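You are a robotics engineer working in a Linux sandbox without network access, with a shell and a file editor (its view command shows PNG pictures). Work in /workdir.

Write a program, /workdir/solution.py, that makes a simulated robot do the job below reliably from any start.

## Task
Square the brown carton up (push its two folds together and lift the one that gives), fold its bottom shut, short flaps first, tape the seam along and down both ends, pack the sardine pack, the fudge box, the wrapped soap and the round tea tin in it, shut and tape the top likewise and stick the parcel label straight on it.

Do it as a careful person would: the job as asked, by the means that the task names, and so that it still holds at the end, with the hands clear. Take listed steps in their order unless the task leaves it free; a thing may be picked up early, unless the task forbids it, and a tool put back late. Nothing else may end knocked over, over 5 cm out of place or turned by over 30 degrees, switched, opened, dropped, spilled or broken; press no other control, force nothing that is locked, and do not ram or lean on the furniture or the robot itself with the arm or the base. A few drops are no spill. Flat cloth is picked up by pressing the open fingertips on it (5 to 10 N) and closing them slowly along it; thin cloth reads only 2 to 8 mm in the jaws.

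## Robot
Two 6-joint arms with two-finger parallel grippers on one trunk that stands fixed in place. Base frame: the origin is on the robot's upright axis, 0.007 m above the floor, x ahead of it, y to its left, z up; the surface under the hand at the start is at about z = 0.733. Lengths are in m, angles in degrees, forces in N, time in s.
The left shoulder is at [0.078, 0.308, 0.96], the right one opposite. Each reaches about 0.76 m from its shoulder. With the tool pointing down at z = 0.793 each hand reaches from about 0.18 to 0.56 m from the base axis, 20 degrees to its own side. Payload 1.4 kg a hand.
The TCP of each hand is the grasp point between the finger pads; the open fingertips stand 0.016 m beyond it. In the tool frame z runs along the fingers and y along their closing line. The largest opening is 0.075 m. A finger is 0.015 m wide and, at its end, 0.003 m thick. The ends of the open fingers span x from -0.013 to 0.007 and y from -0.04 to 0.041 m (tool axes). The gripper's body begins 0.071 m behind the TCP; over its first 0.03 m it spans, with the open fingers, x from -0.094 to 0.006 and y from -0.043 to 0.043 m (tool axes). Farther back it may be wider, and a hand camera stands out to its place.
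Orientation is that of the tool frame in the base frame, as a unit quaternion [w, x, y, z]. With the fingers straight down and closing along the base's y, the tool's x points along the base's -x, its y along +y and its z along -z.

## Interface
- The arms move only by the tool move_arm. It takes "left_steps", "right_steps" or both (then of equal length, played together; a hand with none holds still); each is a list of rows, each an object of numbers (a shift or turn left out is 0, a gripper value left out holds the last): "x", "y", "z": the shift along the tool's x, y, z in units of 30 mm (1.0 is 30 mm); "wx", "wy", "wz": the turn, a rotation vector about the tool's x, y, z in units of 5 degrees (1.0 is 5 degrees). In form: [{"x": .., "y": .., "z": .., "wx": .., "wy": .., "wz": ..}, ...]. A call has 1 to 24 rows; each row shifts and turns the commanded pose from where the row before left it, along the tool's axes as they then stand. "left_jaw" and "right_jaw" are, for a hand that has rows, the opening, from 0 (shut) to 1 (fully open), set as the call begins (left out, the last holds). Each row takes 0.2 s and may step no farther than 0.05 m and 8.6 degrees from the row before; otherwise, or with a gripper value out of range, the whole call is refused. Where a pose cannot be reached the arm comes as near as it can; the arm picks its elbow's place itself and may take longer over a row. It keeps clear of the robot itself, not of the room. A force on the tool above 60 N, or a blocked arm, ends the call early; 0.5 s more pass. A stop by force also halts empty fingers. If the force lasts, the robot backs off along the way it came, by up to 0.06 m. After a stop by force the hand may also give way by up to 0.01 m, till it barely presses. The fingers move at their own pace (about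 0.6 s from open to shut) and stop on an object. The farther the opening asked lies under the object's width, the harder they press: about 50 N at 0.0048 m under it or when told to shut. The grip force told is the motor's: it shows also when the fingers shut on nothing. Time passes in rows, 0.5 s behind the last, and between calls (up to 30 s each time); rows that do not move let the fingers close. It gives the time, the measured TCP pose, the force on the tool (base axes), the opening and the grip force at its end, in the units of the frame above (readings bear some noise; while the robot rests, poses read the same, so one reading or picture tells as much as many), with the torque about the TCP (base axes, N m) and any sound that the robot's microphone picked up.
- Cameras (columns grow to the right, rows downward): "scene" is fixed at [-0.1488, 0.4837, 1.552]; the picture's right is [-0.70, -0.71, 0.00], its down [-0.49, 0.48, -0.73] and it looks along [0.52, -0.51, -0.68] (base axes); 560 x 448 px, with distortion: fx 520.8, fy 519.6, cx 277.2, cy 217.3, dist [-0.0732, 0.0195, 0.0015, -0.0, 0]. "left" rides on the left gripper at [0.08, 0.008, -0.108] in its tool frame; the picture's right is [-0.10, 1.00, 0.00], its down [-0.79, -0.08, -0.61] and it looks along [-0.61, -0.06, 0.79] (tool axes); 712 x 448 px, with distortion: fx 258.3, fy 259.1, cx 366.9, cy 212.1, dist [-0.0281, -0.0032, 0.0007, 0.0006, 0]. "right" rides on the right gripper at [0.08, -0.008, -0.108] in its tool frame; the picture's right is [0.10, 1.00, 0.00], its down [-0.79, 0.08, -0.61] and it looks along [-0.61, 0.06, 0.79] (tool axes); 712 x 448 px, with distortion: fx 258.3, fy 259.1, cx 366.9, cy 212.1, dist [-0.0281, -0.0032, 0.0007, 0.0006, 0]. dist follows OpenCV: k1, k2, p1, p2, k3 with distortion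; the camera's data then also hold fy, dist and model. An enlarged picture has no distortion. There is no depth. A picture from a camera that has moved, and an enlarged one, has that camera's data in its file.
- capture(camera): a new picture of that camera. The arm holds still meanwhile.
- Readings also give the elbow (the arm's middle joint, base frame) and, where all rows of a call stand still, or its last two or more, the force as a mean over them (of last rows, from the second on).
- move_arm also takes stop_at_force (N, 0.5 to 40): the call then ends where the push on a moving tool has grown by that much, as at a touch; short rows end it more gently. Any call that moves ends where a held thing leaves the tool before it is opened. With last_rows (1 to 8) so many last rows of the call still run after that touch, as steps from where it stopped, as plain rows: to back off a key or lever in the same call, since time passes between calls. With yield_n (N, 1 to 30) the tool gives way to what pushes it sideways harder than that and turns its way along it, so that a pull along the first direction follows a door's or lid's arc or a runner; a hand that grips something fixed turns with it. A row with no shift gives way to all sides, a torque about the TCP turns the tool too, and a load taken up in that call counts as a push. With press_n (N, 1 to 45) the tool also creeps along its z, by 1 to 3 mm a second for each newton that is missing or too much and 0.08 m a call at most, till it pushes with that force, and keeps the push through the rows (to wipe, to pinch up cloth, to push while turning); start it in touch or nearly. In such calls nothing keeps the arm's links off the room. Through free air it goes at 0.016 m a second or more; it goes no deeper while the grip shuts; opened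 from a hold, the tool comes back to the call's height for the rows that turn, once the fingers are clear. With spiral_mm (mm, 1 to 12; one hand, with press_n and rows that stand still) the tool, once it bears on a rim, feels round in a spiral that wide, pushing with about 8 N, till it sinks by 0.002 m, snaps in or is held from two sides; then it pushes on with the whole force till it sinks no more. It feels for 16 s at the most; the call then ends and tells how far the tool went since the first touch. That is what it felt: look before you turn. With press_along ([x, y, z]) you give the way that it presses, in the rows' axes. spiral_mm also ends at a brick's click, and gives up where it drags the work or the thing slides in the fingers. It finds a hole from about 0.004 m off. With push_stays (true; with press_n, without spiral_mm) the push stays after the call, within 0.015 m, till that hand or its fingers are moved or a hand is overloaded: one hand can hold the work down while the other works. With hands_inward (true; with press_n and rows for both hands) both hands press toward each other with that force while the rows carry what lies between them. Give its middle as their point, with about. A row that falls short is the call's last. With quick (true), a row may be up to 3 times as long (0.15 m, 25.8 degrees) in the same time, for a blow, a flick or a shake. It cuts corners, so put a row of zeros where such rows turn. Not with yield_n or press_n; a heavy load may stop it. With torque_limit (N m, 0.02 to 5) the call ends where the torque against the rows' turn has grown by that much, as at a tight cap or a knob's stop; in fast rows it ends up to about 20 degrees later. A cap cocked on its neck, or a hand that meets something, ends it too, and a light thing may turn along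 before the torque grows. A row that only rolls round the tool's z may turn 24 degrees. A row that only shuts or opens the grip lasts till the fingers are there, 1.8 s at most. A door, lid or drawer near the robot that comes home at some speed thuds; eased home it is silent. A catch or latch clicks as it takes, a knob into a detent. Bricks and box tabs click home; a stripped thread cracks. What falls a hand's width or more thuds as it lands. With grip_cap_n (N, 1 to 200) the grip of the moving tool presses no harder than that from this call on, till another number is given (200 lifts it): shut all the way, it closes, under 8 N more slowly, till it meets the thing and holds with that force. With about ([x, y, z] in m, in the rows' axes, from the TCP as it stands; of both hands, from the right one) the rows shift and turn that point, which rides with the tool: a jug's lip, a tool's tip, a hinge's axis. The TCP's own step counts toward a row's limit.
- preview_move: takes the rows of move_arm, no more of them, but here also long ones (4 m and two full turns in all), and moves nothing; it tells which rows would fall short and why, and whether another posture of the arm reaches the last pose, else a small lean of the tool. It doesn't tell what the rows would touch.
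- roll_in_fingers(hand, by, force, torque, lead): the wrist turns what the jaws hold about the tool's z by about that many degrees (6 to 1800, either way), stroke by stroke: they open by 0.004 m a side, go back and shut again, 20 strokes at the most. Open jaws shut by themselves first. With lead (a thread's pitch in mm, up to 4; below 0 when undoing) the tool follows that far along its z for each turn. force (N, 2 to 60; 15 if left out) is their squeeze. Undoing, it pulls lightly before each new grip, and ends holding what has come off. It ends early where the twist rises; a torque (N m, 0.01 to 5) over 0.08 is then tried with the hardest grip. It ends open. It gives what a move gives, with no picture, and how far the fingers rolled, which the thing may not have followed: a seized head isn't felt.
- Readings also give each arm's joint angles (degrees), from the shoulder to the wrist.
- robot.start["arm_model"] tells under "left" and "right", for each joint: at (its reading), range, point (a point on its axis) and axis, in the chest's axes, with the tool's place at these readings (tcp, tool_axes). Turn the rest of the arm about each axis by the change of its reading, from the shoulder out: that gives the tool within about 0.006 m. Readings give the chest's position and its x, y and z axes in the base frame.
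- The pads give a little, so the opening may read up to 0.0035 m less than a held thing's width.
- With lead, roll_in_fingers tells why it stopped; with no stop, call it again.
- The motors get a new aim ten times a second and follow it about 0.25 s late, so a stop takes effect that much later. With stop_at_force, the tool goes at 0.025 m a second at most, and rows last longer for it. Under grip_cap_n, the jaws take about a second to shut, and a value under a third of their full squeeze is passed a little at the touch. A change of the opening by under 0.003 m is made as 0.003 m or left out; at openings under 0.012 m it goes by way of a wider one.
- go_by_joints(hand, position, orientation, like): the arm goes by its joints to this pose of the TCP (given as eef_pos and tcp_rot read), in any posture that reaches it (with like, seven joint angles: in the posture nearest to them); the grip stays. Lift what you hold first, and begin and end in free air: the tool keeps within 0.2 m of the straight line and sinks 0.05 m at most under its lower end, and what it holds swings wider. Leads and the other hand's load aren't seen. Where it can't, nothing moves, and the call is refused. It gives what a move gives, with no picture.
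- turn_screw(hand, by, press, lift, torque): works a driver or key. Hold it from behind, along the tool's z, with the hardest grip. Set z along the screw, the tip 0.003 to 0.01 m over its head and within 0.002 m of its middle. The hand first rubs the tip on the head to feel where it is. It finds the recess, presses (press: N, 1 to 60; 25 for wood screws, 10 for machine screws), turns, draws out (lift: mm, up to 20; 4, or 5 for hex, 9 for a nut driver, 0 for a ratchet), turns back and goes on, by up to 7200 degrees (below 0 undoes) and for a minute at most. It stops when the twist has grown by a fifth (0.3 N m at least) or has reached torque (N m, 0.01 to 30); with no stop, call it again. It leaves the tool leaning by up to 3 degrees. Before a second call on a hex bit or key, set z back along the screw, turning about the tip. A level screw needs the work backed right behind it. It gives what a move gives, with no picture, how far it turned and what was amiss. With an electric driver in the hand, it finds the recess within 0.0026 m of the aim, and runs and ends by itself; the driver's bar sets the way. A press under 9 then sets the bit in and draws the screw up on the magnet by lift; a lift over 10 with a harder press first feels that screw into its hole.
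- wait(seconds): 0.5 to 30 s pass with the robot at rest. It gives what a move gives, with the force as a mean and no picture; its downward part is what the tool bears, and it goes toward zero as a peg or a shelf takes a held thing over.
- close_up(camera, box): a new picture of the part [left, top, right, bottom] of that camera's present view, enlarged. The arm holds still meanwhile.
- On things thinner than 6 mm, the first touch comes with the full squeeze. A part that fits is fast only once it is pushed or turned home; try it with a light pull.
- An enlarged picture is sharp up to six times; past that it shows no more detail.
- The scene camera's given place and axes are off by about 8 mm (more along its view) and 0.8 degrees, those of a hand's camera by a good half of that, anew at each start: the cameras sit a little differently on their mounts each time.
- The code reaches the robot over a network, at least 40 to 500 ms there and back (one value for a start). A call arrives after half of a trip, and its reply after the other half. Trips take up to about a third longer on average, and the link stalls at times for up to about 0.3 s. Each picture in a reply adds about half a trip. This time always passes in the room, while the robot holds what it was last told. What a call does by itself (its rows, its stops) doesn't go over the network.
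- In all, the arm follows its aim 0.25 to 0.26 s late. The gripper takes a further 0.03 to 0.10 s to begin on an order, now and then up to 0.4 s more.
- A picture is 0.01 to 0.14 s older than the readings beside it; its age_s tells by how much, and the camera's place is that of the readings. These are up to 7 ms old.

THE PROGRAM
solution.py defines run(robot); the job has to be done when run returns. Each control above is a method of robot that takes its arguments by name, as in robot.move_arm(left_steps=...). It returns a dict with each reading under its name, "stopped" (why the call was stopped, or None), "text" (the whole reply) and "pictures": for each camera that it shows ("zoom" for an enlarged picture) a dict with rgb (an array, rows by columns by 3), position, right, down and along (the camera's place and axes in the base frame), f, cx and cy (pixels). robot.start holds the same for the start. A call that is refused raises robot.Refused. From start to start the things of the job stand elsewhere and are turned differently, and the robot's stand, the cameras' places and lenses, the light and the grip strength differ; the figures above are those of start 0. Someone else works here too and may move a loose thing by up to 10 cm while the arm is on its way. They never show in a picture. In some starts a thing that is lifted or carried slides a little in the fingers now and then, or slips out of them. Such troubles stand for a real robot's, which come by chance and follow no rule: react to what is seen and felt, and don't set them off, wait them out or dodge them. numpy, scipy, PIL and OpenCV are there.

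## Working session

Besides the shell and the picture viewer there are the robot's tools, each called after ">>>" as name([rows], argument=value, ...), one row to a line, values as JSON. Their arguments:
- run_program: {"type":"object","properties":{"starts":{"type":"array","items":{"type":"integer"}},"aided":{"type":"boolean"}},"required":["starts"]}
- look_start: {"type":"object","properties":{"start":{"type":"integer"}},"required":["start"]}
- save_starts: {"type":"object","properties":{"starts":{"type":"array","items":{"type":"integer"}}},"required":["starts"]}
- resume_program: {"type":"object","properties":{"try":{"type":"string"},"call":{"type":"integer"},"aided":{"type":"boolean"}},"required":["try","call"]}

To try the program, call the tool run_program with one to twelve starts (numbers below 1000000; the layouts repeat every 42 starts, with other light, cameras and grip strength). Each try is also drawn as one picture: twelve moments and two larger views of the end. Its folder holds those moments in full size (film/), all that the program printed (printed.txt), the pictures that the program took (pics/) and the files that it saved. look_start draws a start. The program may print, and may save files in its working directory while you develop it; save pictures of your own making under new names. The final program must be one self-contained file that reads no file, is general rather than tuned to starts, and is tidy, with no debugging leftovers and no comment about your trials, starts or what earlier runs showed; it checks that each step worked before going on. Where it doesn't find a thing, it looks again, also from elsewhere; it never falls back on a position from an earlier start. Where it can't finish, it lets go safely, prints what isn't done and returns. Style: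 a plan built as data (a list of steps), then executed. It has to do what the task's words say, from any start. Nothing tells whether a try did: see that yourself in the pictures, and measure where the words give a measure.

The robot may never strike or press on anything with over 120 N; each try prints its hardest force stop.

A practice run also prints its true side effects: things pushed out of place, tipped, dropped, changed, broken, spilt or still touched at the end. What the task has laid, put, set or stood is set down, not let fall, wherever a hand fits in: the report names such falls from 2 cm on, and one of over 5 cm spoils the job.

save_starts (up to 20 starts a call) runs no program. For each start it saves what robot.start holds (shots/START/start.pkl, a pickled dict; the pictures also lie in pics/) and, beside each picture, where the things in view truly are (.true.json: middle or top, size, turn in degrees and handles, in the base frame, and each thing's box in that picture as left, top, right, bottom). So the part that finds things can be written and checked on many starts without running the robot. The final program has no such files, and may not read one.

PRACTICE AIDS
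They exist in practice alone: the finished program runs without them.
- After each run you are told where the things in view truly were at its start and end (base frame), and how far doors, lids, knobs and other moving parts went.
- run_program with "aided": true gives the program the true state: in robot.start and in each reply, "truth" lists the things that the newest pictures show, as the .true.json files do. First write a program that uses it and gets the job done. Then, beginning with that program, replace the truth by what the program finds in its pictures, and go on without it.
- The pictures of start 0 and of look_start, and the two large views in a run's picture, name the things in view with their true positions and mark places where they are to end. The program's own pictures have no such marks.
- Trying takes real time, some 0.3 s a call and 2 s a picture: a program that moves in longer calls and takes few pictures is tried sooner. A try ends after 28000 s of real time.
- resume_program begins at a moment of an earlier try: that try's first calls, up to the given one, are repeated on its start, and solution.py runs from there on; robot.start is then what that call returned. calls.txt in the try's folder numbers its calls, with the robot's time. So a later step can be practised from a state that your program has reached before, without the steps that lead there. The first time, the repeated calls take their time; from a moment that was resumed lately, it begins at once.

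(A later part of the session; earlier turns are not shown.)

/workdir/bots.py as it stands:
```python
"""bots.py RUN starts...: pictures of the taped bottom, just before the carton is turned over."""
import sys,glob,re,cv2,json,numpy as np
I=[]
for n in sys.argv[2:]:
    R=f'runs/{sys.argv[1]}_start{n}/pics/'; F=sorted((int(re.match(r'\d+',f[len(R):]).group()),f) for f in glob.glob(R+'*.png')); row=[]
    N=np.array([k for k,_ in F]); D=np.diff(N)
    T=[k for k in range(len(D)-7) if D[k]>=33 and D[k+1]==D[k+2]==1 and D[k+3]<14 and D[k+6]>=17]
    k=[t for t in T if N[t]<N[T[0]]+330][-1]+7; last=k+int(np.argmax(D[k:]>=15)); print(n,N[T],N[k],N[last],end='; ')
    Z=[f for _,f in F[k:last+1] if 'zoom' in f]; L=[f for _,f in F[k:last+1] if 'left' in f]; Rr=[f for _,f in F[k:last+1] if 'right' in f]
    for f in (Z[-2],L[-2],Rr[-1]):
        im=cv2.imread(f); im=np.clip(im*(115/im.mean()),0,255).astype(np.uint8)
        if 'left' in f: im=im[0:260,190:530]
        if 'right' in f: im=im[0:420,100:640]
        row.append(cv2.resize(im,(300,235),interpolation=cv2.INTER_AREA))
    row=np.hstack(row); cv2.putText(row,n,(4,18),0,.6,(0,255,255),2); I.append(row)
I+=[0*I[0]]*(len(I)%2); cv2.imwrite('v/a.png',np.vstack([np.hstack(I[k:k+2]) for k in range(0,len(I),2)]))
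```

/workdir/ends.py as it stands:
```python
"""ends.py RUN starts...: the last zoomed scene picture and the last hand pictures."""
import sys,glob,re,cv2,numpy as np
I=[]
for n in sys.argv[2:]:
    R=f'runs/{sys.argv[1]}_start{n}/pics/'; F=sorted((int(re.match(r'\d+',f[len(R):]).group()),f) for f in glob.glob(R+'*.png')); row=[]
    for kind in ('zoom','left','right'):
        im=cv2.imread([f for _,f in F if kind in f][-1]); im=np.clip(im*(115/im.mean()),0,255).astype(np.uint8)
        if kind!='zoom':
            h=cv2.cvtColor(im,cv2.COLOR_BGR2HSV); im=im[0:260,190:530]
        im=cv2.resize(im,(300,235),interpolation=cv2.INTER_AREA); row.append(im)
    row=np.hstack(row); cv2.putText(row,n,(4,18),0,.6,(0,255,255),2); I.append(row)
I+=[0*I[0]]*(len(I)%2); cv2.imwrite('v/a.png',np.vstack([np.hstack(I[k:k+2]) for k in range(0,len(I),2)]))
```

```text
truly, parts that move: brown carton left bottom flap turns from 90 (shut) to 0 (open) degrees: 0 at the start, -1.8 to 147 on the way, 89.7 at the end; brown carton front bottom flap turns from 90 (shut) to 0 (open) degrees: 0 at the start, 0 to 90.3 on the way, 90 at the end; brown carton left wall turns from 90 (shut) to 0 (open) degrees: 2 at the start, 2 to 135 on the way, 89.9 at the end; brown carton left top flap turns from 90 (shut) to 0 (open) degrees: 0 at the start, -0.7 to 120.6 on the way, 89.9 at the end; brown carton front top flap turns from 90 (shut) to 0 (open) degrees: 0 at the start, -0.9 to 90.3 on the way, 90.2 at the end; brown carton back bottom flap turns from 90 (shut) to 0 (open) degrees: 0 at the start, -15.7 to 90.3 on the way, 90 at the end; brown carton back wall turns from 90 (shut) to 0 (open) degrees: 178 at the start, 45 to 178 on the way, 90.1 at the end; brown carton right bottom flap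 turns from 90 (shut) to 0 (open) degrees: -0 at the start, -1 to 130.9 on the way, 89.7 at the end
Could not pack the wrapped soap: stopped in row 7 (right hand): the held thing left the tool; the commanded pose is now the measured one.
Could not put the tape gun back: the tape gun did not get down to its place.
The parcel is packed, taped and labelled.

start 415: the program ran to its end; ended at 2273 s after 1740 calls; force stops 0; side effects: none; picture: runs/138_start415/film.png
truly, at the start (base frame, m): brown carton middle [0.477, -0.037, 0.741], turned -80.0 degrees; sardine pack middle [0.277, 0.313, 0.753], turned 109.0 degrees; brown carton inside top [0.433, -0.045, 0.828], turned -80.0 degrees; fudge box middle [0.342, 0.185, 0.757], turned -109.0 degrees; wrapped soap middle [0.425, 0.346, 0.754], turned 44.0 degrees; round tea tin middle [0.459, 0.14, 0.761], turned -101.0 degrees; parcel label middle [0.571, 0.28, 0.815], turned -52.0 degrees; brown carton left bottom flap middle [0.382, -0.018, 0.748], turned to 0.0 degrees (shut 90.0, open 0.0); brown carton front bottom flap middle [0.385, -0.054, 0.741], turned to 0.0 degrees (shut 90.0, open 0.0); brown carton left wall middle [0.471, -0.002, 0.748], turned to 2.0 degrees (shut 90.0, open 0.0); brown carton back bottom flap middle [0.415, -0.221, 0.751], turned to 0.0 degrees (shut 90.0, open 0.0); brown carton back wall middle [0.507, -0.204, 0.751], turned to 178.0 degrees (shut 90.0, open 0.0); brown carton left top flap middle [0.559, 0.014, 0.748], turned to 0.0 degrees (shut 90.0, open 0.0); brown carton front top flap middle [0.569, -0.02, 0.741], turned to 0.0 degrees (shut 90.0, open 0.0); brown carton back top flap middle [0.6, -0.187, 0.751], turned to 0.0 degrees (shut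 90.0, open 0.0)
truly, at the end (base frame, m): brown carton middle [0.519, -0.149, 0.792], turned -52.0 degrees; parcel label middle [0.453, -0.207, 0.845], turned -142.0 degrees; brown carton back top flap middle [0.417, -0.23, 0.843], turned to 90.2 degrees (shut 90.0, open 0.0); brown carton back wall middle [0.383, -0.256, 0.792], turned to 90.2 degrees (shut 90.0, open 0.0); brown carton right top flap middle [0.5, -0.265, 0.839], turned to 89.9 degrees (shut 90.0, open 0.0); brown carton left top flap middle [0.403, -0.141, 0.839], turned to 89.9 degrees (shut 90.0, open 0.0); brown carton left wall middle [0.376, -0.107, 0.792], turned to 89.8 degrees (shut 90.0, open 0.0); brown carton right wall middle [0.526, -0.299, 0.792], turned to 89.8 degrees (shut 90.0, open 0.0); brown carton front top flap middle [0.485, -0.176, 0.843], turned to 90.2 degrees (shut 90.0, open 0.0); blue tape gun middle [0.515, -0.478, 0.769], turned 30.0 degrees; label feeder middle [0.591, 0.296, 0.777], turned -52.0 degrees
truly, parts that move: brown carton left bottom flap turns from 90 (shut) to 0 (open) degrees: 0 at the start, -2 to 146.6 on the way, 89.7 at the end; brown carton front bottom flap turns from 90 (shut) to 0 (open) degrees: 0 at the start, -3.3 to 90.3 on the way, 90 at the end; brown carton left wall turns from 90 (shut) to 0 (open) degrees: 2 at the start, 2 to 135 on the way, 89.8 at the end; brown carton back bottom flap turns from 90 (shut) to 0 (open) degrees: 0 at the start, -17.1 to 90.3 on the way, 90 at the end; brown carton back wall turns from 90 (shut) to 0 (open) degrees: 178 at the start, 45 to 178 on the way, 90.2 at the end; brown carton left top flap turns from 90 (shut) to 0 (open) degrees: 0 at the start, -2.3 to 105.1 on the way, 89.9 at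 the end; brown carton front top flap turns from 90 (shut) to 0 (open) degrees: 0 at the start, -1.6 to 90.3 on the way, 90.2 at the end; brown carton back top flap turns from 90 (shut) to 0 (open) degrees: 0 at the start, -10.7 to 90.3 on the way, 90.2 at the end
Could not set the carton handy for taping: the carton is not where it was put.
Could not tape the bottom: the tape gun's roller left its way.
Could not tape the bottom: the left hand lacks reach or room.
Could not pack the sardine pack: stopped in row 6 (right hand): the held thing left the tool; the commanded pose is now the measured one.
The parcel is packed, taped and labelled.

start 416: the program ran to its end; ended at 1913 s after 1459 calls; force stops 0; side effects: none; picture: runs/138_start416/film.png
truly, at the start (base frame, m): brown carton middle [0.443, -0.228, 0.747], turned -99.0 degrees; sardine pack middle [0.446, 0.181, 0.758], turned -164.0 degrees; brown carton inside top [0.399, -0.221, 0.834], turned -99.0 degrees; fudge box middle [0.472, -0.003, 0.763], turned 69.0 degrees; wrapped soap middle [0.675, 0.063, 0.76], turned 168.0 degrees; round tea tin middle [0.374, -0.043, 0.766], turned 144.0 degrees; parcel label middle [0.648, -0.067, 0.821], turned -74.0 degrees; brown carton left bottom flap middle [0.359, -0.179, 0.754], turned to 0.0 degrees (shut 90.0, open 0.0); brown carton front bottom flap middle [0.35, -0.214, 0.747], turned to 0.0 degrees (shut 90.0, open 0.0); brown carton back bottom flap middle [0.324, -0.382, 0.757], turned to 0.0 degrees (shut 90.0, open 0.0); brown carton left wall middle [0.448, -0.193, 0.754], turned to 2.0 degrees (shut 90.0, open 0.0); brown carton back wall middle [0.417, -0.396, 0.757], turned to 178.0 degrees (shut 90.0, open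 0.0); brown carton left top flap middle [0.537, -0.207, 0.754], turned to 0.0 degrees (shut 90.0, open 0.0); brown carton front top flap middle [0.536, -0.242, 0.747], turned to 0.0 degrees (shut 90.0, open 0.0); brown carton back top flap middle [0.51, -0.41, 0.757], turned to 0.0 degrees (shut 90.0, open 0.0)
truly, at the end (base frame, m): brown carton middle [0.438, -0.261, 0.798], turned -41.0 degrees; parcel label middle [0.382, -0.33, 0.851], turned -130.0 degrees; brown carton back top flap middle [0.352, -0.359, 0.849], turned to 90.2 degrees (shut 90.0, open 0.0); brown carton back wall middle [0.324, -0.392, 0.798], turned to 90.1 degrees (shut 90.0, open 0.0); brown carton right top flap middle [0.44, -0.378, 0.845], turned to 89.9 degrees (shut 90.0, open 0.0); brown carton left top flap middle [0.321, -0.275, 0.845], turned to 89.9 degrees (shut 90.0, open 0.0); brown carton front top flap middle [0.409, -0.293, 0.849], turned to 90.2 degrees (shut 90.0, open 0.0); brown carton right wall middle [0.473, -0.406, 0.798], turned to 89.9 degrees (shut 90.0, open 0.0); brown carton left wall middle [0.289, -0.246, 0.798], turned to 89.9 degrees (shut 90.0, open 0.0); blue tape gun middle [0.382, -0.612, 0.775], turned 8.0 degrees; brown carton front bottom flap middle [0.409, -0.293, 0.747], turned to 90.0 degrees (shut 90.0, open 0.0)
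truly, parts that move: brown carton left bottom flap turns from 90 (shut) to 0 (open) degrees: 0 at the start, -1.1 to 137.4 on the way, 89.7 at the end; brown carton front bottom flap turns from 90 (shut) to 0 (open) degrees: 0 at the start, -4.9 to 90.3 on the way, 90 at the end; brown carton back bottom flap turns from 90 (shut) to 0 (open) degrees: 0 at the start, -8.7 to 90.3 on the way, 90 at the end; brown carton left wall turns from 90 (shut) to 0 (open) degrees: 2 at the start, 2 to 135 on the way, 89.9 at the end; brown carton back wall turns from 90 (shut) to 0 (open) degrees: 178 at the start, 45 to 178 on the way, 90.1 at the end; brown carton left top flap turns from 90 (shut) to 0 (open) degrees: 0 at the start, -1 to 124.1 on the way, 89.9 at the end; brown carton front top flap turns from 90 (shut) to 0 (open) degrees: 0 at the start, -1.5 to 90.3 on the way, 90.2 at the end; brown carton back top flap turns from 90 (shut) to 0 (open) degrees: 0 at the start, -22 to 90.3 on the way, 90.2 at the end
Could not take the label: the carton is not where it was put.
The parcel is packed, taped and labelled.

start 417: the program ran to its end; ended at 2150 s after 1571 calls; force stops 0; side effects: none; picture: runs/138_start417/film.png
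truly, at the start (base frame, m): brown carton middle [0.443, -0.209, 0.736], turned -122.0 degrees; sardine pack middle [0.351, 0.228, 0.749], turned 156.0 degrees; brown carton inside top [0.406, -0.186, 0.823], turned -122.0 degrees; fudge box middle [0.287, 0.062, 0.754], turned -73.0 degrees; wrapped soap middle [0.469, 0.249, 0.748], turned -29.0 degrees; round tea tin middle [0.436, 0.004, 0.754], turned -44.0 degrees; parcel label middle [0.536, 0.084, 0.809], turned -74.0 degrees; brown carton front bottom flap middle [0.364, -0.16, 0.736], turned to 0.0 degrees (shut 90.0, open 0.0); brown carton left bottom flap middle [0.386, -0.132, 0.743], turned to 0.0 degrees (shut 90.0, open 0.0); brown carton back bottom flap middle [0.274, -0.304, 0.746], turned to 0.0 degrees (shut 90.0, open 0.0); brown carton left wall middle [0.462, -0.18, 0.743], turned to 2.0 degrees (shut 90.0, open 0.0); brown carton back wall middle [0.353, -0.353, 0.746], turned to 178.0 degrees (shut 90.0, open 0.0); brown carton right bottom flap middle [0.258, -0.335, 0.739], turned to -0.0 degrees (shut 90.0, open 0.0); brown carton right wall middle [0.335, -0.383, 0.739], turned to 2.0 degrees (shut 90.0, open 0.0); brown carton front top flap middle [0.523, -0.259, 0.736], turned to 0.0 degrees (shut 90.0, open 0.0); brown carton left top flap middle [0.538, -0.227, 0.743], turned to 0.0 degrees (shut 90.0, open 0.0)
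truly, at the end (base frame, m): brown carton middle [0.488, -0.153, 0.787], turned -51.0 degrees; parcel label middle [0.423, -0.208, 0.839], turned -141.0 degrees; brown carton back top flap middle [0.387, -0.236, 0.837], turned to 90.2 degrees (shut 90.0, open 0.0); brown carton back wall middle [0.353, -0.264, 0.787], turned to 90.1 degrees (shut 90.0, open 0.0); brown carton right top flap middle [0.471, -0.269, 0.833], turned to 90.0 degrees (shut 90.0, open 0.0); brown carton left top flap middle [0.371, -0.148, 0.833], turned to 90.0 degrees (shut 90.0, open 0.0); brown carton front top flap middle [0.454, -0.181, 0.837], turned to 90.2 degrees (shut 90.0, open 0.0); brown carton left wall middle [0.343, -0.114, 0.787], turned to 89.9 degrees (shut 90.0, open 0.0); brown carton right wall middle [0.498, -0.303, 0.787], turned to 89.9 degrees (shut 90.0, open 0.0); label feeder middle [0.561, 0.091, 0.772], turned -74.0 degrees; brown carton back bottom flap middle [0.387, -0.236, 0.736], turned to 90.0 degrees (shut 90.0, open 0.0); blue tape gun middle [0.429, -0.55, 0.763], turned -4.0 degrees
truly, parts that move: brown carton front bottom flap turns from 90 (shut) to 0 (open) degrees: 0 at the start, -0.9 to 90.3 on the way, 90 at the end; brown carton left bottom flap turns from 90 (shut) to 0 (open) degrees: 0 at the start, -1 to 143.9 on the way, 89.7 at the end; brown carton back bottom flap turns from 90 (shut) to 0 (open) degrees: 0 at the start, -15.9 to 90.3 on the way, 90 at the end; brown carton left wall turns from 90 (shut) to 0 (open) degrees: 2 at the start, 2 to 135 on the way, 89.9 at the end; brown carton back wall turns from 90 (shut) to 0 (open) degrees: 178 at the start, 45 to 178 on the way, 90.1 at the end; brown carton right bottom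 flap turns from 90 (shut) to 0 (open) degrees: -0 at the start, -0.1 to 132.5 on the way, 89.7 at the end; brown carton right wall turns from 90 (shut) to 0 (open) degrees: 2 at the start, 2 to 135 on the way, 89.9 at the end; brown carton front top flap turns from 90 (shut) to 0 (open) degrees: 0 at the start, -1.8 to 90.3 on the way, 90.2 at the end
Could not tape the bottom: stopped in row 6 (right hand): the held thing left the tool; the commanded pose is now the measured one.
Could not pack the wrapped soap: stopped in row 6 (right hand): the held thing left the tool; the commanded pose is now the measured one.
The parcel is packed, taped and labelled.

start 418: the program ran to its end; ended at 2218 s after 1454 calls; force stops 0; side effects: none; picture: runs/138_start418/film.png
truly, at the start (base frame, m): brown carton middle [0.348, -0.302, 0.75], turned -97.0 degrees; sardine pack middle [0.417, 0.079, 0.762], turned -92.0 degrees; brown carton inside top [0.304, -0.297, 0.836], turned -97.0 degrees; fudge box middle [0.255, -0.038, 0.765], turned -100.0 degrees; wrapped soap middle [0.35, -0.082, 0.761], turned 94.0 degrees; round tea tin middle [0.206, -0.139, 0.766], turned 162.0 degrees; parcel label middle [0.516, -0.018, 0.823], turned -102.0 degrees; brown carton left bottom flap middle [0.263, -0.256, 0.757], turned to 0.0 degrees (shut 90.0, open 0.0); brown carton front bottom flap middle [0.255, -0.291, 0.75], turned to 0.0 degrees (shut 90.0, open 0.0); brown carton left wall middle [0.352, -0.268, 0.757], turned to 2.0 degrees (shut 90.0, open 0.0); brown carton back bottom flap middle [0.234, -0.459, 0.759], turned to 0.0 degrees (shut 90.0, open 0.0); brown carton back wall middle [0.327, -0.471, 0.759], turned to 178.0 degrees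 (shut 90.0, open 0.0); brown carton left top flap middle [0.441, -0.279, 0.757], turned to 0.0 degrees (shut 90.0, open 0.0); brown carton right bottom flap middle [0.233, -0.495, 0.753], turned to -0.0 degrees (shut 90.0, open 0.0); brown carton front top flap middle [0.441, -0.314, 0.75], turned to 0.0 degrees (shut 90.0, open 0.0); label feeder middle [0.541, -0.024, 0.785], turned -102.0 degrees
truly, at the end (base frame, m): brown carton middle [0.464, -0.145, 0.8], turned -50.0 degrees; parcel label middle [0.398, -0.2, 0.853], turned -139.0 degrees; brown carton back top flap middle [0.364, -0.23, 0.851], turned to 90.2 degrees (shut 90.0, open 0.0); brown carton back wall middle [0.331, -0.258, 0.8], turned to 90.2 degrees (shut 90.0, open 0.0); brown carton right top flap middle [0.448, -0.261, 0.847], turned to 89.9 degrees (shut 90.0, open 0.0); brown carton left top flap middle [0.347, -0.141, 0.847], turned to 89.9 degrees (shut 90.0, open 0.0); brown carton front top flap middle [0.431, -0.173, 0.851], turned to 90.2 degrees (shut 90.0, open 0.0); label feeder middle [0.541, -0.024, 0.785], turned -102.0 degrees; brown carton right wall middle [0.476, -0.294, 0.8], turned to 89.8 degrees (shut 90.0, open 0.0); brown carton left wall middle [0.318, -0.109, 0.8], turned to 89.8 degrees (shut 90.0, open 0.0); brown carton back bottom flap middle [0.364, -0.23, 0.75], turned to 90.0 degrees (shut 90.0, open 0.0); blue tape gun middle [0.325, -0.673, 0.777], turned 10.0 degrees
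truly, parts that move: brown carton left bottom flap turns from 90 (shut) to 0 (open) degrees: 0 at the start, -1.3 to 137.6 on the way, 89.7 at the end; brown carton front bottom flap turns from 90 (shut) to 0 (open) degrees: 0 at the start, -0.7 to 90.3 on the way, 90 at the end; brown carton left wall turns from 90 (shut) to 0 (open) degrees: 2 at the start, 2 to 135 on the way, 89.8 at the end; brown carton back bottom flap turns from 90 (shut) to 0 (open) degrees: 0 at the start, -16.7 to 90.3 on the way, 90 at the end; brown carton back wall turns from 90 (shut) to 0 (open) degrees: 178 at the start, 45 to 178 on the way, 90.2 at the end; brown carton left top flap turns from 90 (shut) to 0 (open) degrees: 0 at the start, -0.1 to 119.5 on the way, 89.9 at the end; brown carton right bottom flap turns from 90 (shut) to 0 (open) degrees: -0 at the start, -0.8 to 132.4 on the way, 89.7 at the end; brown carton front top flap turns from 90 (shut) to 0 (open) degrees: 0 at the start, -0.8 to 90.3 on the way, 90.2 at the end
Could not open the carton and stand it up: the carton did not open.
Could not lay the flat carton handy: the fingers met something on their way to the wrapped soap.
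The parcel is packed, taped and labelled.

start 419: the program ran to its end; ended at 2372 s after 1690 calls; force stops 0; side effects: none; picture: runs/138_start419/film.png
truly, at the start (base frame, m): brown carton middle [0.343, -0.235, 0.752], turned 6.0 degrees; sardine pack middle [0.486, 0.185, 0.764], turned -164.0 degrees; brown carton inside top [0.348, -0.279, 0.838], turned 6.0 degrees; fudge box middle [0.262, 0.003, 0.769], turned 27.0 degrees; wrapped soap middle [0.324, 0.119, 0.764], turned -173.0 degrees; round tea tin middle [0.264, 0.221, 0.769], turned -22.0 degrees; parcel label middle [0.5, 0.008, 0.825], turned -61.0 degrees; brown carton left wall middle [0.308, -0.238, 0.758], turned to 2.0 degrees (shut 90.0, open 0.0); brown carton left bottom flap middle [0.317, -0.328, 0.758], turned to 0.0 degrees (shut 90.0, open 0.0); brown carton front bottom flap middle [0.353, -0.328, 0.752], turned to 0.0 degrees (shut 90.0, open 0.0); brown carton left top flap middle [0.299, -0.149, 0.758], turned to 0.0 degrees (shut 90.0, open 0.0); brown carton front top flap middle [0.333, -0.141, 0.752], turned to 0.0 degrees (shut 90.0, open 0.0); brown carton back wall middle [0.512, -0.217, 0.761], turned to 178.0 degrees (shut 90.0, open 0.0); label feeder middle [0.523, 0.021, 0.787], turned -61.0 degrees; brown carton back bottom flap middle [0.522, -0.311, 0.761], turned to 0.0 degrees (shut 90.0, open 0.0); brown carton back top flap middle [0.502, -0.124, 0.761], turned to 0.0 degrees (shut 90.0, open 0.0)
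truly, at the end (base frame, m): brown carton middle [0.516, -0.225, 0.802], turned -51.0 degrees; parcel label middle [0.453, -0.279, 0.855], turned -140.0 degrees; brown carton back wall middle [0.381, -0.335, 0.802], turned to 90.1 degrees (shut 90.0, open 0.0); brown carton back top flap middle [0.414, -0.307, 0.853], turned to 90.2 degrees (shut 90.0, open 0.0); label feeder middle [0.523, 0.021, 0.787], turned -61.0 degrees; brown carton left top flap middle [0.399, -0.219, 0.849], turned to 89.9 degrees (shut 90.0, open 0.0); brown carton left wall middle [0.371, -0.185, 0.802], turned to 89.9 degrees (shut 90.0, open 0.0); brown carton right top flap middle [0.498, -0.341, 0.849], turned to 89.9 degrees (shut 90.0, open 0.0); brown carton back bottom flap middle [0.414, -0.307, 0.752], turned to 90.0 degrees (shut 90.0, open 0.0); brown carton front top flap middle [0.482, -0.252, 0.853], turned to 90.2 degrees (shut 90.0, open 0.0); brown carton right wall middle [0.525, -0.374, 0.802], turned to 89.9 degrees (shut 90.0, open 0.0); blue tape gun middle [0.428, -0.655, 0.779], turned 21.0 degrees; address book middle [0.725, 0.189, 0.759], turned -76.0 degrees
truly, parts that move: brown carton left wall turns from 90 (shut) to 0 (open) degrees: 2 at the start, 2 to 135 on the way, 89.9 at the end; brown carton left bottom flap turns from 90 (shut) to 0 (open) degrees: 0 at the start, -1 to 136.2 on the way, 89.7 at the end; brown carton front bottom flap turns from 90 (shut) to 0 (open) degrees: 0 at the start, -1.6 to 90.3 on the way, 90 at the end; brown carton left top flap turns from 90 (shut) to 0 (open) degrees: 0 at the start, 0 to 121.3 on the way, 89.9 at the end; brown carton front top flap turns from 90 (shut) to 0 (open) degrees: 0 at the start,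 -0.4 to 90.3 on the way, 90.2 at the end; brown carton back wall turns from 90 (shut) to 0 (open) degrees: 178 at the start, 45 to 178 on the way, 90.1 at the end; brown carton back bottom flap turns from 90 (shut) to 0 (open) degrees: 0 at the start, -17.6 to 90.3 on the way, 90 at the end; brown carton back top flap turns from 90 (shut) to 0 (open) degrees: 0 at the start, -28.5 to 90.3 on the way, 90.2 at the end
Could not lay the flat carton handy: a fingertip met something above the table.
Could not open the carton and stand it up: the left hand was held up.
Could not lay the flat carton handy: the jaws missed the wrapped soap.
Could not open the carton and stand it up: the left hand was held up.
Could not open the carton and stand it up: the left hand lacks reach or room.
Could not pack the wrapped soap: the wrapped soap did not get down to its place.
The parcel is packed, taped and labelled.

start 420: the program ran to its end; ended at 1992 s after 1410 calls; force stops 0; side effects: none; picture: runs/138_start420/film.png
truly, at the start (base frame, m): brown carton middle [0.383, -0.198, 0.735], turned -92.0 degrees; sardine pack middle [0.251, 0.129, 0.747], turned -98.0 degrees; brown carton inside top [0.338, -0.196, 0.822], turned -92.0 degrees; fudge box middle [0.261, -0.013, 0.752], turned 67.0 degrees; wrapped soap middle [0.414, 0.101, 0.747], turned -79.0 degrees; round tea tin middle [0.392, 0.005, 0.752], turned -177.0 degrees; parcel label middle [0.513, 0.055, 0.809], turned -103.0 degrees; brown carton front bottom flap middle [0.289, -0.195, 0.735], turned to 0.0 degrees (shut 90.0, open 0.0); brown carton left bottom flap middle [0.294, -0.16, 0.742], turned to 0.0 degrees (shut 90.0, open 0.0); brown carton left wall middle [0.384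, -0.163, 0.742], turned to 2.0 degrees (shut 90.0, open 0.0); brown carton back bottom flap middle [0.284, -0.365, 0.745], turned to 0.0 degrees (shut 90.0, open 0.0); brown carton back wall middle [0.378, -0.368, 0.745], turned to 178.0 degrees (shut 90.0, open 0.0); brown carton right bottom flap middle [0.287, -0.4, 0.738], turned to -0.0 degrees (shut 90.0, open 0.0); brown carton front top flap middle [0.477, -0.201, 0.735], turned to 0.0 degrees (shut 90.0, open 0.0); brown carton left top flap middle [0.474, -0.165, 0.742], turned to 0.0 degrees (shut 90.0, open 0.0); brown carton back top flap middle [0.471, -0.37, 0.745], turned to 0.0 degrees (shut 90.0, open 0.0)
truly, at the end (base frame, m): brown carton middle [0.454, -0.164, 0.786], turned -54.0 degrees; parcel label middle [0.389, -0.213, 0.838], turned -142.0 degrees; brown carton back top flap middle [0.349, -0.241, 0.836], turned to 90.2 degrees (shut 90.0, open 0.0); brown carton back wall middle [0.314, -0.267, 0.786], turned to 90.2 degrees (shut 90.0, open 0.0); brown carton right top flap middle [0.43, -0.279, 0.833], turned to 89.9 degrees (shut 90.0, open 0.0); brown carton right wall middle [0.456, -0.314, 0.786], turned to 89.8 degrees (shut 90.0, open 0.0); brown carton front top flap middle [0.419, -0.189, 0.836], turned to 90.2 degrees (shut 90.0, open 0.0); brown carton back bottom flap middle [0.349, -0.241, 0.735], turned to 90.0 degrees (shut 90.0, open 0.0); brown carton left top flap middle [0.337, -0.152, 0.833], turned to 89.9 degrees (shut 90.0, open 0.0); label feeder middle [0.538, 0.049, 0.771], turned -103.0 degrees; brown carton left wall middle [0.312, -0.117, 0.786], turned to 89.8 degrees (shut 90.0, open 0.0); blue tape gun middle [0.464, -0.652, 0.762], turned 17.0 degrees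; carton leaflet middle [0.652, -0.248, 0.866], turned -84.0 degrees
truly, parts that move: brown carton front bottom flap turns from 90 (shut) to 0 (open) degrees: 0 at the start, -0.9 to 90.3 on the way, 90 at the end; brown carton left bottom flap turns from 90 (shut) to 0 (open) degrees: 0 at the start, -0.5 to 141.9 on the way, 89.7 at the end; brown carton left wall turns from 90 (shut) to 0 (open) degrees: 2 at the start, 2 to 135 on the way, 89.8 at the end; brown carton back bottom flap turns from 90 (shut) to 0 (open) degrees: 0 at the start, -17.2 to 90.3 on the way, 90 at the end; brown carton back wall turns from 90 (shut) to 0 (open) degrees: 178 at the start, 45 to 178 on the way, 90.2 at the end; brown carton right bottom flap turns from 90 (shut) to 0 (open) degrees: -0 at the start, -2.6 to 127.6 on the way, 89.7 at the end; brown carton front top flap turns from 90 (shut) to 0 (open) degrees: 0 at the start, -0.7 to 90.3 on the way, 90.2 at the end; brown carton left top flap turns from 90 (shut) to 0 (open) degrees: 0 at the start, -0.4 to 113.3 on the way, 89.9 at the end
The parcel is packed, taped and labelled.

start 421: the program ran to its end; ended at 1379 s after 921 calls; force stops 0; side effects: none; picture: runs/138_start421/film.png
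truly, at the start (base frame, m): brown carton middle [0.404, -0.28, 0.744], turned -116.0 degrees; sardine pack middle [0.44, 0.077, 0.756], turned -23.0 degrees; brown carton inside top [0.364, -0.26, 0.83], turned -116.0 degrees; fudge box middle [0.346, 0.187, 0.761], turned 84.0 degrees; wrapped soap middle [0.427, -0.027, 0.756], turned -56.0 degrees; round tea tin middle [0.299, -0.038, 0.761], turned 50.0 degrees; parcel label middle [0.562, 0.005, 0.817], turned -112.0 degrees; brown carton left bottom flap middle [0.339, -0.208, 0.751], turned to 0.0 degrees (shut 90.0, open 0.0); brown carton front bottom flap middle [0.32, -0.238, 0.744], turned to 0.0 degrees (shut 90.0, open 0.0); brown carton left wall middle [0.42, -0.248, 0.751], turned to 2.0 degrees (shut 90.0, open 0.0); brown carton back bottom flap middle [0.245, -0.391, 0.754], turned to 0.0 degrees (shut 90.0, open 0.0); brown carton left top flap middle [0.5, -0.288, 0.751], turned to 0.0 degrees (shut 90.0, open 0.0); brown carton front top flap middle [0.488, -0.321, 0.744], turned to 0.0 degrees (shut 90.0, open 0.0); brown carton back wall middle [0.329, -0.432, 0.754], turned to 178.0 degrees (shut 90.0, open 0.0); brown carton right bottom flap middle [0.233, -0.424, 0.747], turned to -0.0 degrees (shut 90.0, open 0.0); brown carton right wall middle [0.313, -0.464, 0.747], turned to 2.0 degrees (shut 90.0, open 0.0)
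truly, at the end (base frame, m): brown carton middle [0.488, -0.157, 0.794], turned -62.0 degrees; sardine pack middle [0.444, 0.078, 0.756], turned -24.0 degrees; fudge box middle [0.346, 0.187, 0.761], turned 84.0 degrees; wrapped soap middle [0.428, 0.099, 0.783], turned 46.0 degrees; round tea tin middle [0.28, -0.031, 0.761], turned 144.0 degrees; parcel label middle [0.562, 0.005, 0.817], turned -112.0 degrees; brown carton back top flap middle [0.336, -0.239, 0.888], turned to 1.2 degrees (shut 90.0, open 0.0); brown carton right top flap middle [0.47, -0.305, 0.884], turned to -0.0 degrees (shut 90.0, open 0.0); brown carton left top flap middle [0.354, -0.091, 0.884], turned to 0.0 degrees (shut 90.0, open 0.0); brown carton back wall middle [0.336, -0.239, 0.794], turned to 90.1 degrees (shut 90.0, open 0.0); brown carton front top flap middle [0.488, -0.157, 0.888], turned to 0.2 degrees (shut 90.0, open 0.0); brown carton right wall middle [0.47, -0.305, 0.794], turned to 89.9 degrees (shut 90.0, open 0.0); brown carton left wall middle [0.354, -0.091, 0.794], turned to 89.9 degrees (shut 90.0, open 0.0); label feeder middle [0.586, -0.005, 0.779], turned -112.0 degrees; brown carton back bottom flap middle [0.374, -0.219, 0.744], turned to 90.2 degrees (shut 90.0, open 0.0); brown carton right bottom flap middle [0.449, -0.267, 0.748], turned to 89.9 degrees (shut 90.0, open 0.0)
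truly, parts that move: brown carton left bottom flap turns from 90 (shut) to 0 (open) degrees: 0 at the start, -2.1 to 137.5 on the way, 89.9 at the end; brown carton front bottom flap turns from 90 (shut) to 0 (open) degrees: 0 at the start, -4.3 to 90.3 on the way, 90.1 at the end; brown carton left wall turns from 90 (shut) to 0 (open) degrees: 2 at the start, 2 to 135 on the way, 89.9 at the end; brown carton back bottom flap turns from 90 (shut) to 0 (open) degrees: 0 at the start, -7.8 to 90.3 on the way, 90.2 at the end; brown carton left top flap turns from 90 (shut) to 0 (open) degrees: 0 at the start, 0 to 0 on the way, 0 at the end; brown carton front top flap turns from 90 (shut) to 0 (open) degrees: 0 at the start, -1.2 to 2 on the way, 0.2 at the end; brown carton back wall turns from 90 (shut) to 0 (open) degrees: 178 at the start, 45 to 178 on the way, 90.1 at the end; brown carton right bottom flap turns from 90 (shut) to 0 (open) degrees: -0 at the start, -0.4 to 132.7 on the way, 89.9 at the end
Could not pack the sardine pack: the sardine pack does not stay where it was seen.
Could not pack the sardine pack: the right hand lacks reach or room.
Could not pack the sardine pack: the wrapped soap did not get down to its place.
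Could not pack the sardine pack: the fingers met something on their way to the wrapped soap.
Could not pack the sardine pack: the jaws missed the sardine pack.
Could not pack the sardine pack: the jaws missed the sardine pack.
Not done: pack the sardine pack; pack the fudge box; pack the wrapped soap; pack the tea tin; set the carton handy for folding; crease the short top flaps; fold the short top flaps; fold the long top flaps; set the carton handy for taping; tape the top; put the tape gun back; take the label; lay the label on the carton; press the label down.

start 422: the program ran to its end; ended at 1987 s after 1534 calls; force stops 0; side effects: none; picture: runs/138_start422/film.png
truly, at the start (base frame, m): brown carton middle [0.299, -0.274, 0.742], turned -106.0 degrees; sardine pack middle [0.385, 0.076, 0.753], turned 143.0 degrees; brown carton inside top [0.256, -0.262, 0.829], turned -106.0 degrees; fudge box middle [0.291, -0.024, 0.759], turned -29.0 degrees; wrapped soap middle [0.435, -0.055, 0.754], turned -154.0 degrees; round tea tin middle [0.533, 0.146, 0.761], turned 78.0 degrees; parcel label middle [0.547, -0.093, 0.816], turned -105.0 degrees; brown carton left wall middle [0.309, -0.24, 0.749], turned to 2.0 degrees (shut 90.0, open 0.0); brown carton left bottom flap middle [0.222, -0.215, 0.749], turned to 0.0 degrees (shut 90.0, open 0.0); brown carton front bottom flap middle [0.209, -0.248, 0.742], turned to 0.0 degrees (shut 90.0, open 0.0); brown carton left top flap middle [0.395, -0.265, 0.749], turned to 0.0 degrees (shut 90.0, open 0.0); brown carton front top flap middle [0.389, -0.3, 0.742], turned to 0.0 degrees (shut 90.0, open 0.0); brown carton back wall middle [0.252, -0.437, 0.752], turned to 178.0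 degrees (shut 90.0, open 0.0); brown carton back bottom flap middle [0.161, -0.411, 0.752], turned to 0.0 degrees (shut 90.0, open 0.0); brown carton back top flap middle [0.342, -0.463, 0.752], turned to 0.0 degrees (shut 90.0, open 0.0); brown carton right wall middle [0.242, -0.471, 0.745], turned to 2.0 degrees (shut 90.0, open 0.0)
truly, at the end (base frame, m): brown carton middle [0.464, -0.172, 0.793], turned -50.0 degrees; parcel label middle [0.401, -0.228, 0.846], turned -138.0 degrees; brown carton back top flap middle [0.366, -0.258, 0.844], turned to 90.2 degrees (shut 90.0, open 0.0); brown carton back wall middle [0.333, -0.286, 0.793], turned to 90.8 degrees (shut 90.0, open 0.0); brown carton right top flap middle [0.449, -0.289, 0.84], turned to 89.9 degrees (shut 90.0, open 0.0); brown carton left top flap middle [0.348, -0.169, 0.84], turned to 89.9 degrees (shut 90.0, open 0.0); brown carton front top flap middle [0.431, -0.2, 0.843], turned to 90.2 degrees (shut 90.0, open 0.0); brown carton right wall middle [0.477, -0.322, 0.793], turned to 89.2 degrees (shut 90.0, open 0.0); brown carton left wall middle [0.319, -0.137, 0.793], turned to 89.2 degrees (shut 90.0, open 0.0); brown carton back bottom flap middle [0.366, -0.258, 0.742], turned to 90.0 degrees (shut 90.0, open 0.0); label feeder middle [0.573, -0.099, 0.778], turned -105.0 degrees; blue tape gun middle [0.298, -0.658, 0.77], turned -6.0 degrees
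truly, parts that move: brown carton left wall turns from 90 (shut) to 0 (open) degrees: 2 at the start, 2 to 135 on the way, 89.2 at the end; brown carton left bottom flap turns from 90 (shut) to 0 (open) degrees: 0 at the start, -1.2 to 140.1 on the way, 89.7 at the end; brown carton front bottom flap turns from 90 (shut) to 0 (open) degrees: 0 at the start, -6.7 to 90.3 on the way, 90 at the end; brown carton left top flap turns from 90 (shut) to 0 (open) degrees: 0 at the start, 0 to 123.1 on the way, 89.9 at the end; brown carton front top flap turns from 90 (shut) to 0 (open) degrees: 0 at the start, -0.8 to 90.3 on the way, 90.2 at the end; brown carton back wall turns from 90 (shut) to 0 (open) degrees: 178 at the start, 45 to 178 on the way, 90.8 at the end; brown carton back bottom flap turns from 90 (shut) to 0 (open) degrees: 0 at the start, -18.5 to 90.3 on the way, 90 at the end; brown carton back top flap turns from 90 (shut) to 0 (open) degrees: 0 at the start, -11.9 to 90.3 on the way, 90.2 at the end
Could not lay the label on the carton: the left hand lacks reach or room.
The parcel is packed, taped and labelled.

start 423: the program ran to its end; ended at 1901 s after 1417 calls; force stops 0; side effects: none; picture: runs/138_start423/film.png
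truly, at the start (base frame, m): brown carton middle [0.308, -0.283, 0.743], turned -82.0 degrees; sardine pack middle [0.36, 0.131, 0.754], turned 136.0 degrees; brown carton inside top [0.264, -0.289, 0.83], turned -82.0 degrees; fudge box middle [0.373, -0.08, 0.759], turned -121.0 degrees; wrapped soap middle [0.287, -0.016, 0.755], turned 72.0 degrees; round tea tin middle [0.508, 0.089, 0.76], turned -80.0 degrees; parcel label middle [0.537, -0.078, 0.816], turned -112.0 degrees; brown carton left wall middle [0.303, -0.248, 0.75], turned to 2.0 degrees (shut 90.0, open 0.0); brown carton left bottom flap middle [0.214, -0.26, 0.75], turned to 0.0 degrees (shut 90.0, open 0.0); brown carton front bottom flap middle [0.215, -0.295, 0.743], turned to 0.0 degrees (shut 90.0, open 0.0); brown carton left top flap middle [0.392, -0.236, 0.75], turned to 0.0 degrees (shut 90.0, open 0.0); brown carton front top flap middle [0.401, -0.27, 0.743], turned to 0.0 degrees (shut 90.0, open 0.0); brown carton back wall middle [0.331, -0.451, 0.753], turned to 178.0 degrees (shut 90.0, open 0.0); brown carton back bottom flap middle [0.238, -0.464, 0.753], turned to 0.0 degrees (shut 90.0, open 0.0); brown carton back top flap middle [0.424, -0.438, 0.753], turned to 0.0 degrees (shut 90.0, open 0.0); label feeder middle [0.561, -0.087, 0.779], turned -112.0 degrees
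truly, at the end (base frame, m): brown carton middle [0.443, -0.157, 0.793], turned -46.0 degrees; parcel label middle [0.384, -0.218, 0.846], turned -136.0 degrees; brown carton back top flap middle [0.349, -0.248, 0.844], turned to 90.2 degrees (shut 90.0, open 0.0); brown carton back wall middle [0.318, -0.278, 0.793], turned to 90.0 degrees (shut 90.0, open 0.0); brown carton right top flap middle [0.435, -0.274, 0.84], turned to 90.0 degrees (shut 90.0, open 0.0); brown carton right wall middle [0.465, -0.305, 0.793], turned to 90.0 degrees (shut 90.0, open 0.0); brown carton front top flap middle [0.412, -0.187, 0.844], turned to 90.2 degrees (shut 90.0, open 0.0); brown carton left top flap middle [0.326, -0.161, 0.84], turned to 90.0 degrees (shut 90.0, open 0.0); brown carton left wall middle [0.296, -0.13, 0.793], turned to 90.0 degrees (shut 90.0, open 0.0); brown carton left bottom flap middle [0.326, -0.161, 0.747], turned to 89.7 degrees (shut 90.0, open 0.0); label feeder middle [0.561, -0.087, 0.779], turned -112.0 degrees; carton leaflet middle [0.693, -0.417, 0.874], turned -94.0 degrees; blue tape gun middle [0.359, -0.759, 0.77], turned 6.0 degrees
truly, parts that move: brown carton left wall turns from 90 (shut) to 0 (open) degrees: 2 at the start, 2 to 133.7 on the way, 90 at the end; brown carton left bottom flap turns from 90 (shut) to 0 (open) degrees: 0 at the start, -1.8 to 141.1 on the way, 89.7 at the end; brown carton front bottom flap turns from 90 (shut) to 0 (open) degrees: 0 at the start, -2.1 to 90.3 on the way, 90 at the end; brown carton left top flap turns from 90 (shut) to 0 (open) degrees: 0 at the start, -1.9 to 116.4 on the way, 90 at the end; brown carton front top flap turns from 90 (shut) to 0 (open) degrees: 0 at the start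, -0.3 to 90.3 on the way, 90.2 at the end; brown carton back wall turns from 90 (shut) to 0 (open) degrees: 178 at the start, 46.3 to 178 on the way, 90 at the end; brown carton back bottom flap turns from 90 (shut) to 0 (open) degrees: 0 at the start, -9 to 90.3 on the way, 90 at the end; brown carton back top flap turns from 90 (shut) to 0 (open) degrees: 0 at the start, -2.5 to 90.3 on the way, 90.2 at the end
Could not set the carton handy for taping: the carton is not where it was put.
The parcel is packed, taped and labelled.
```

```bash
cd /workdir; cmp solution.py snap/built_138.py && echo same; python3 ends.py 138 412 414 415 416 417 418 419 420 422 423; cp v/a.png v/ends138.png; python3 bots.py 138 412 414 415 416 417 418 419 420 422 423; cp v/a.png v/bots138.png; ls
```

```text
same
412 [ 562 1179] 638 668; 414 [ 536 1276] 635 692; 415 [ 834 1552] 972 1003; 416 [ 547 1211] 667 696; 417 [1350] 1441 1529; 418 [ 683 1261] 769 799; 419 [840] 933 963; 420 [ 542 1220] 648 678; 422 [ 648 1325] 772 803; 423 [ 556 1194] 657 687; L.sh
bots.py
build.py
ck
ckbak
dev_solution.py
dry.py
e1.py
ends.py
g.sh
l.sh
mk.sh
ov.py
p
pic.py
pics
pv.py
runs
s.py
sh.py
shots
snap
solution.py
src
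start0
sub.py
t
tile.py
top.py
v
x1.py
```

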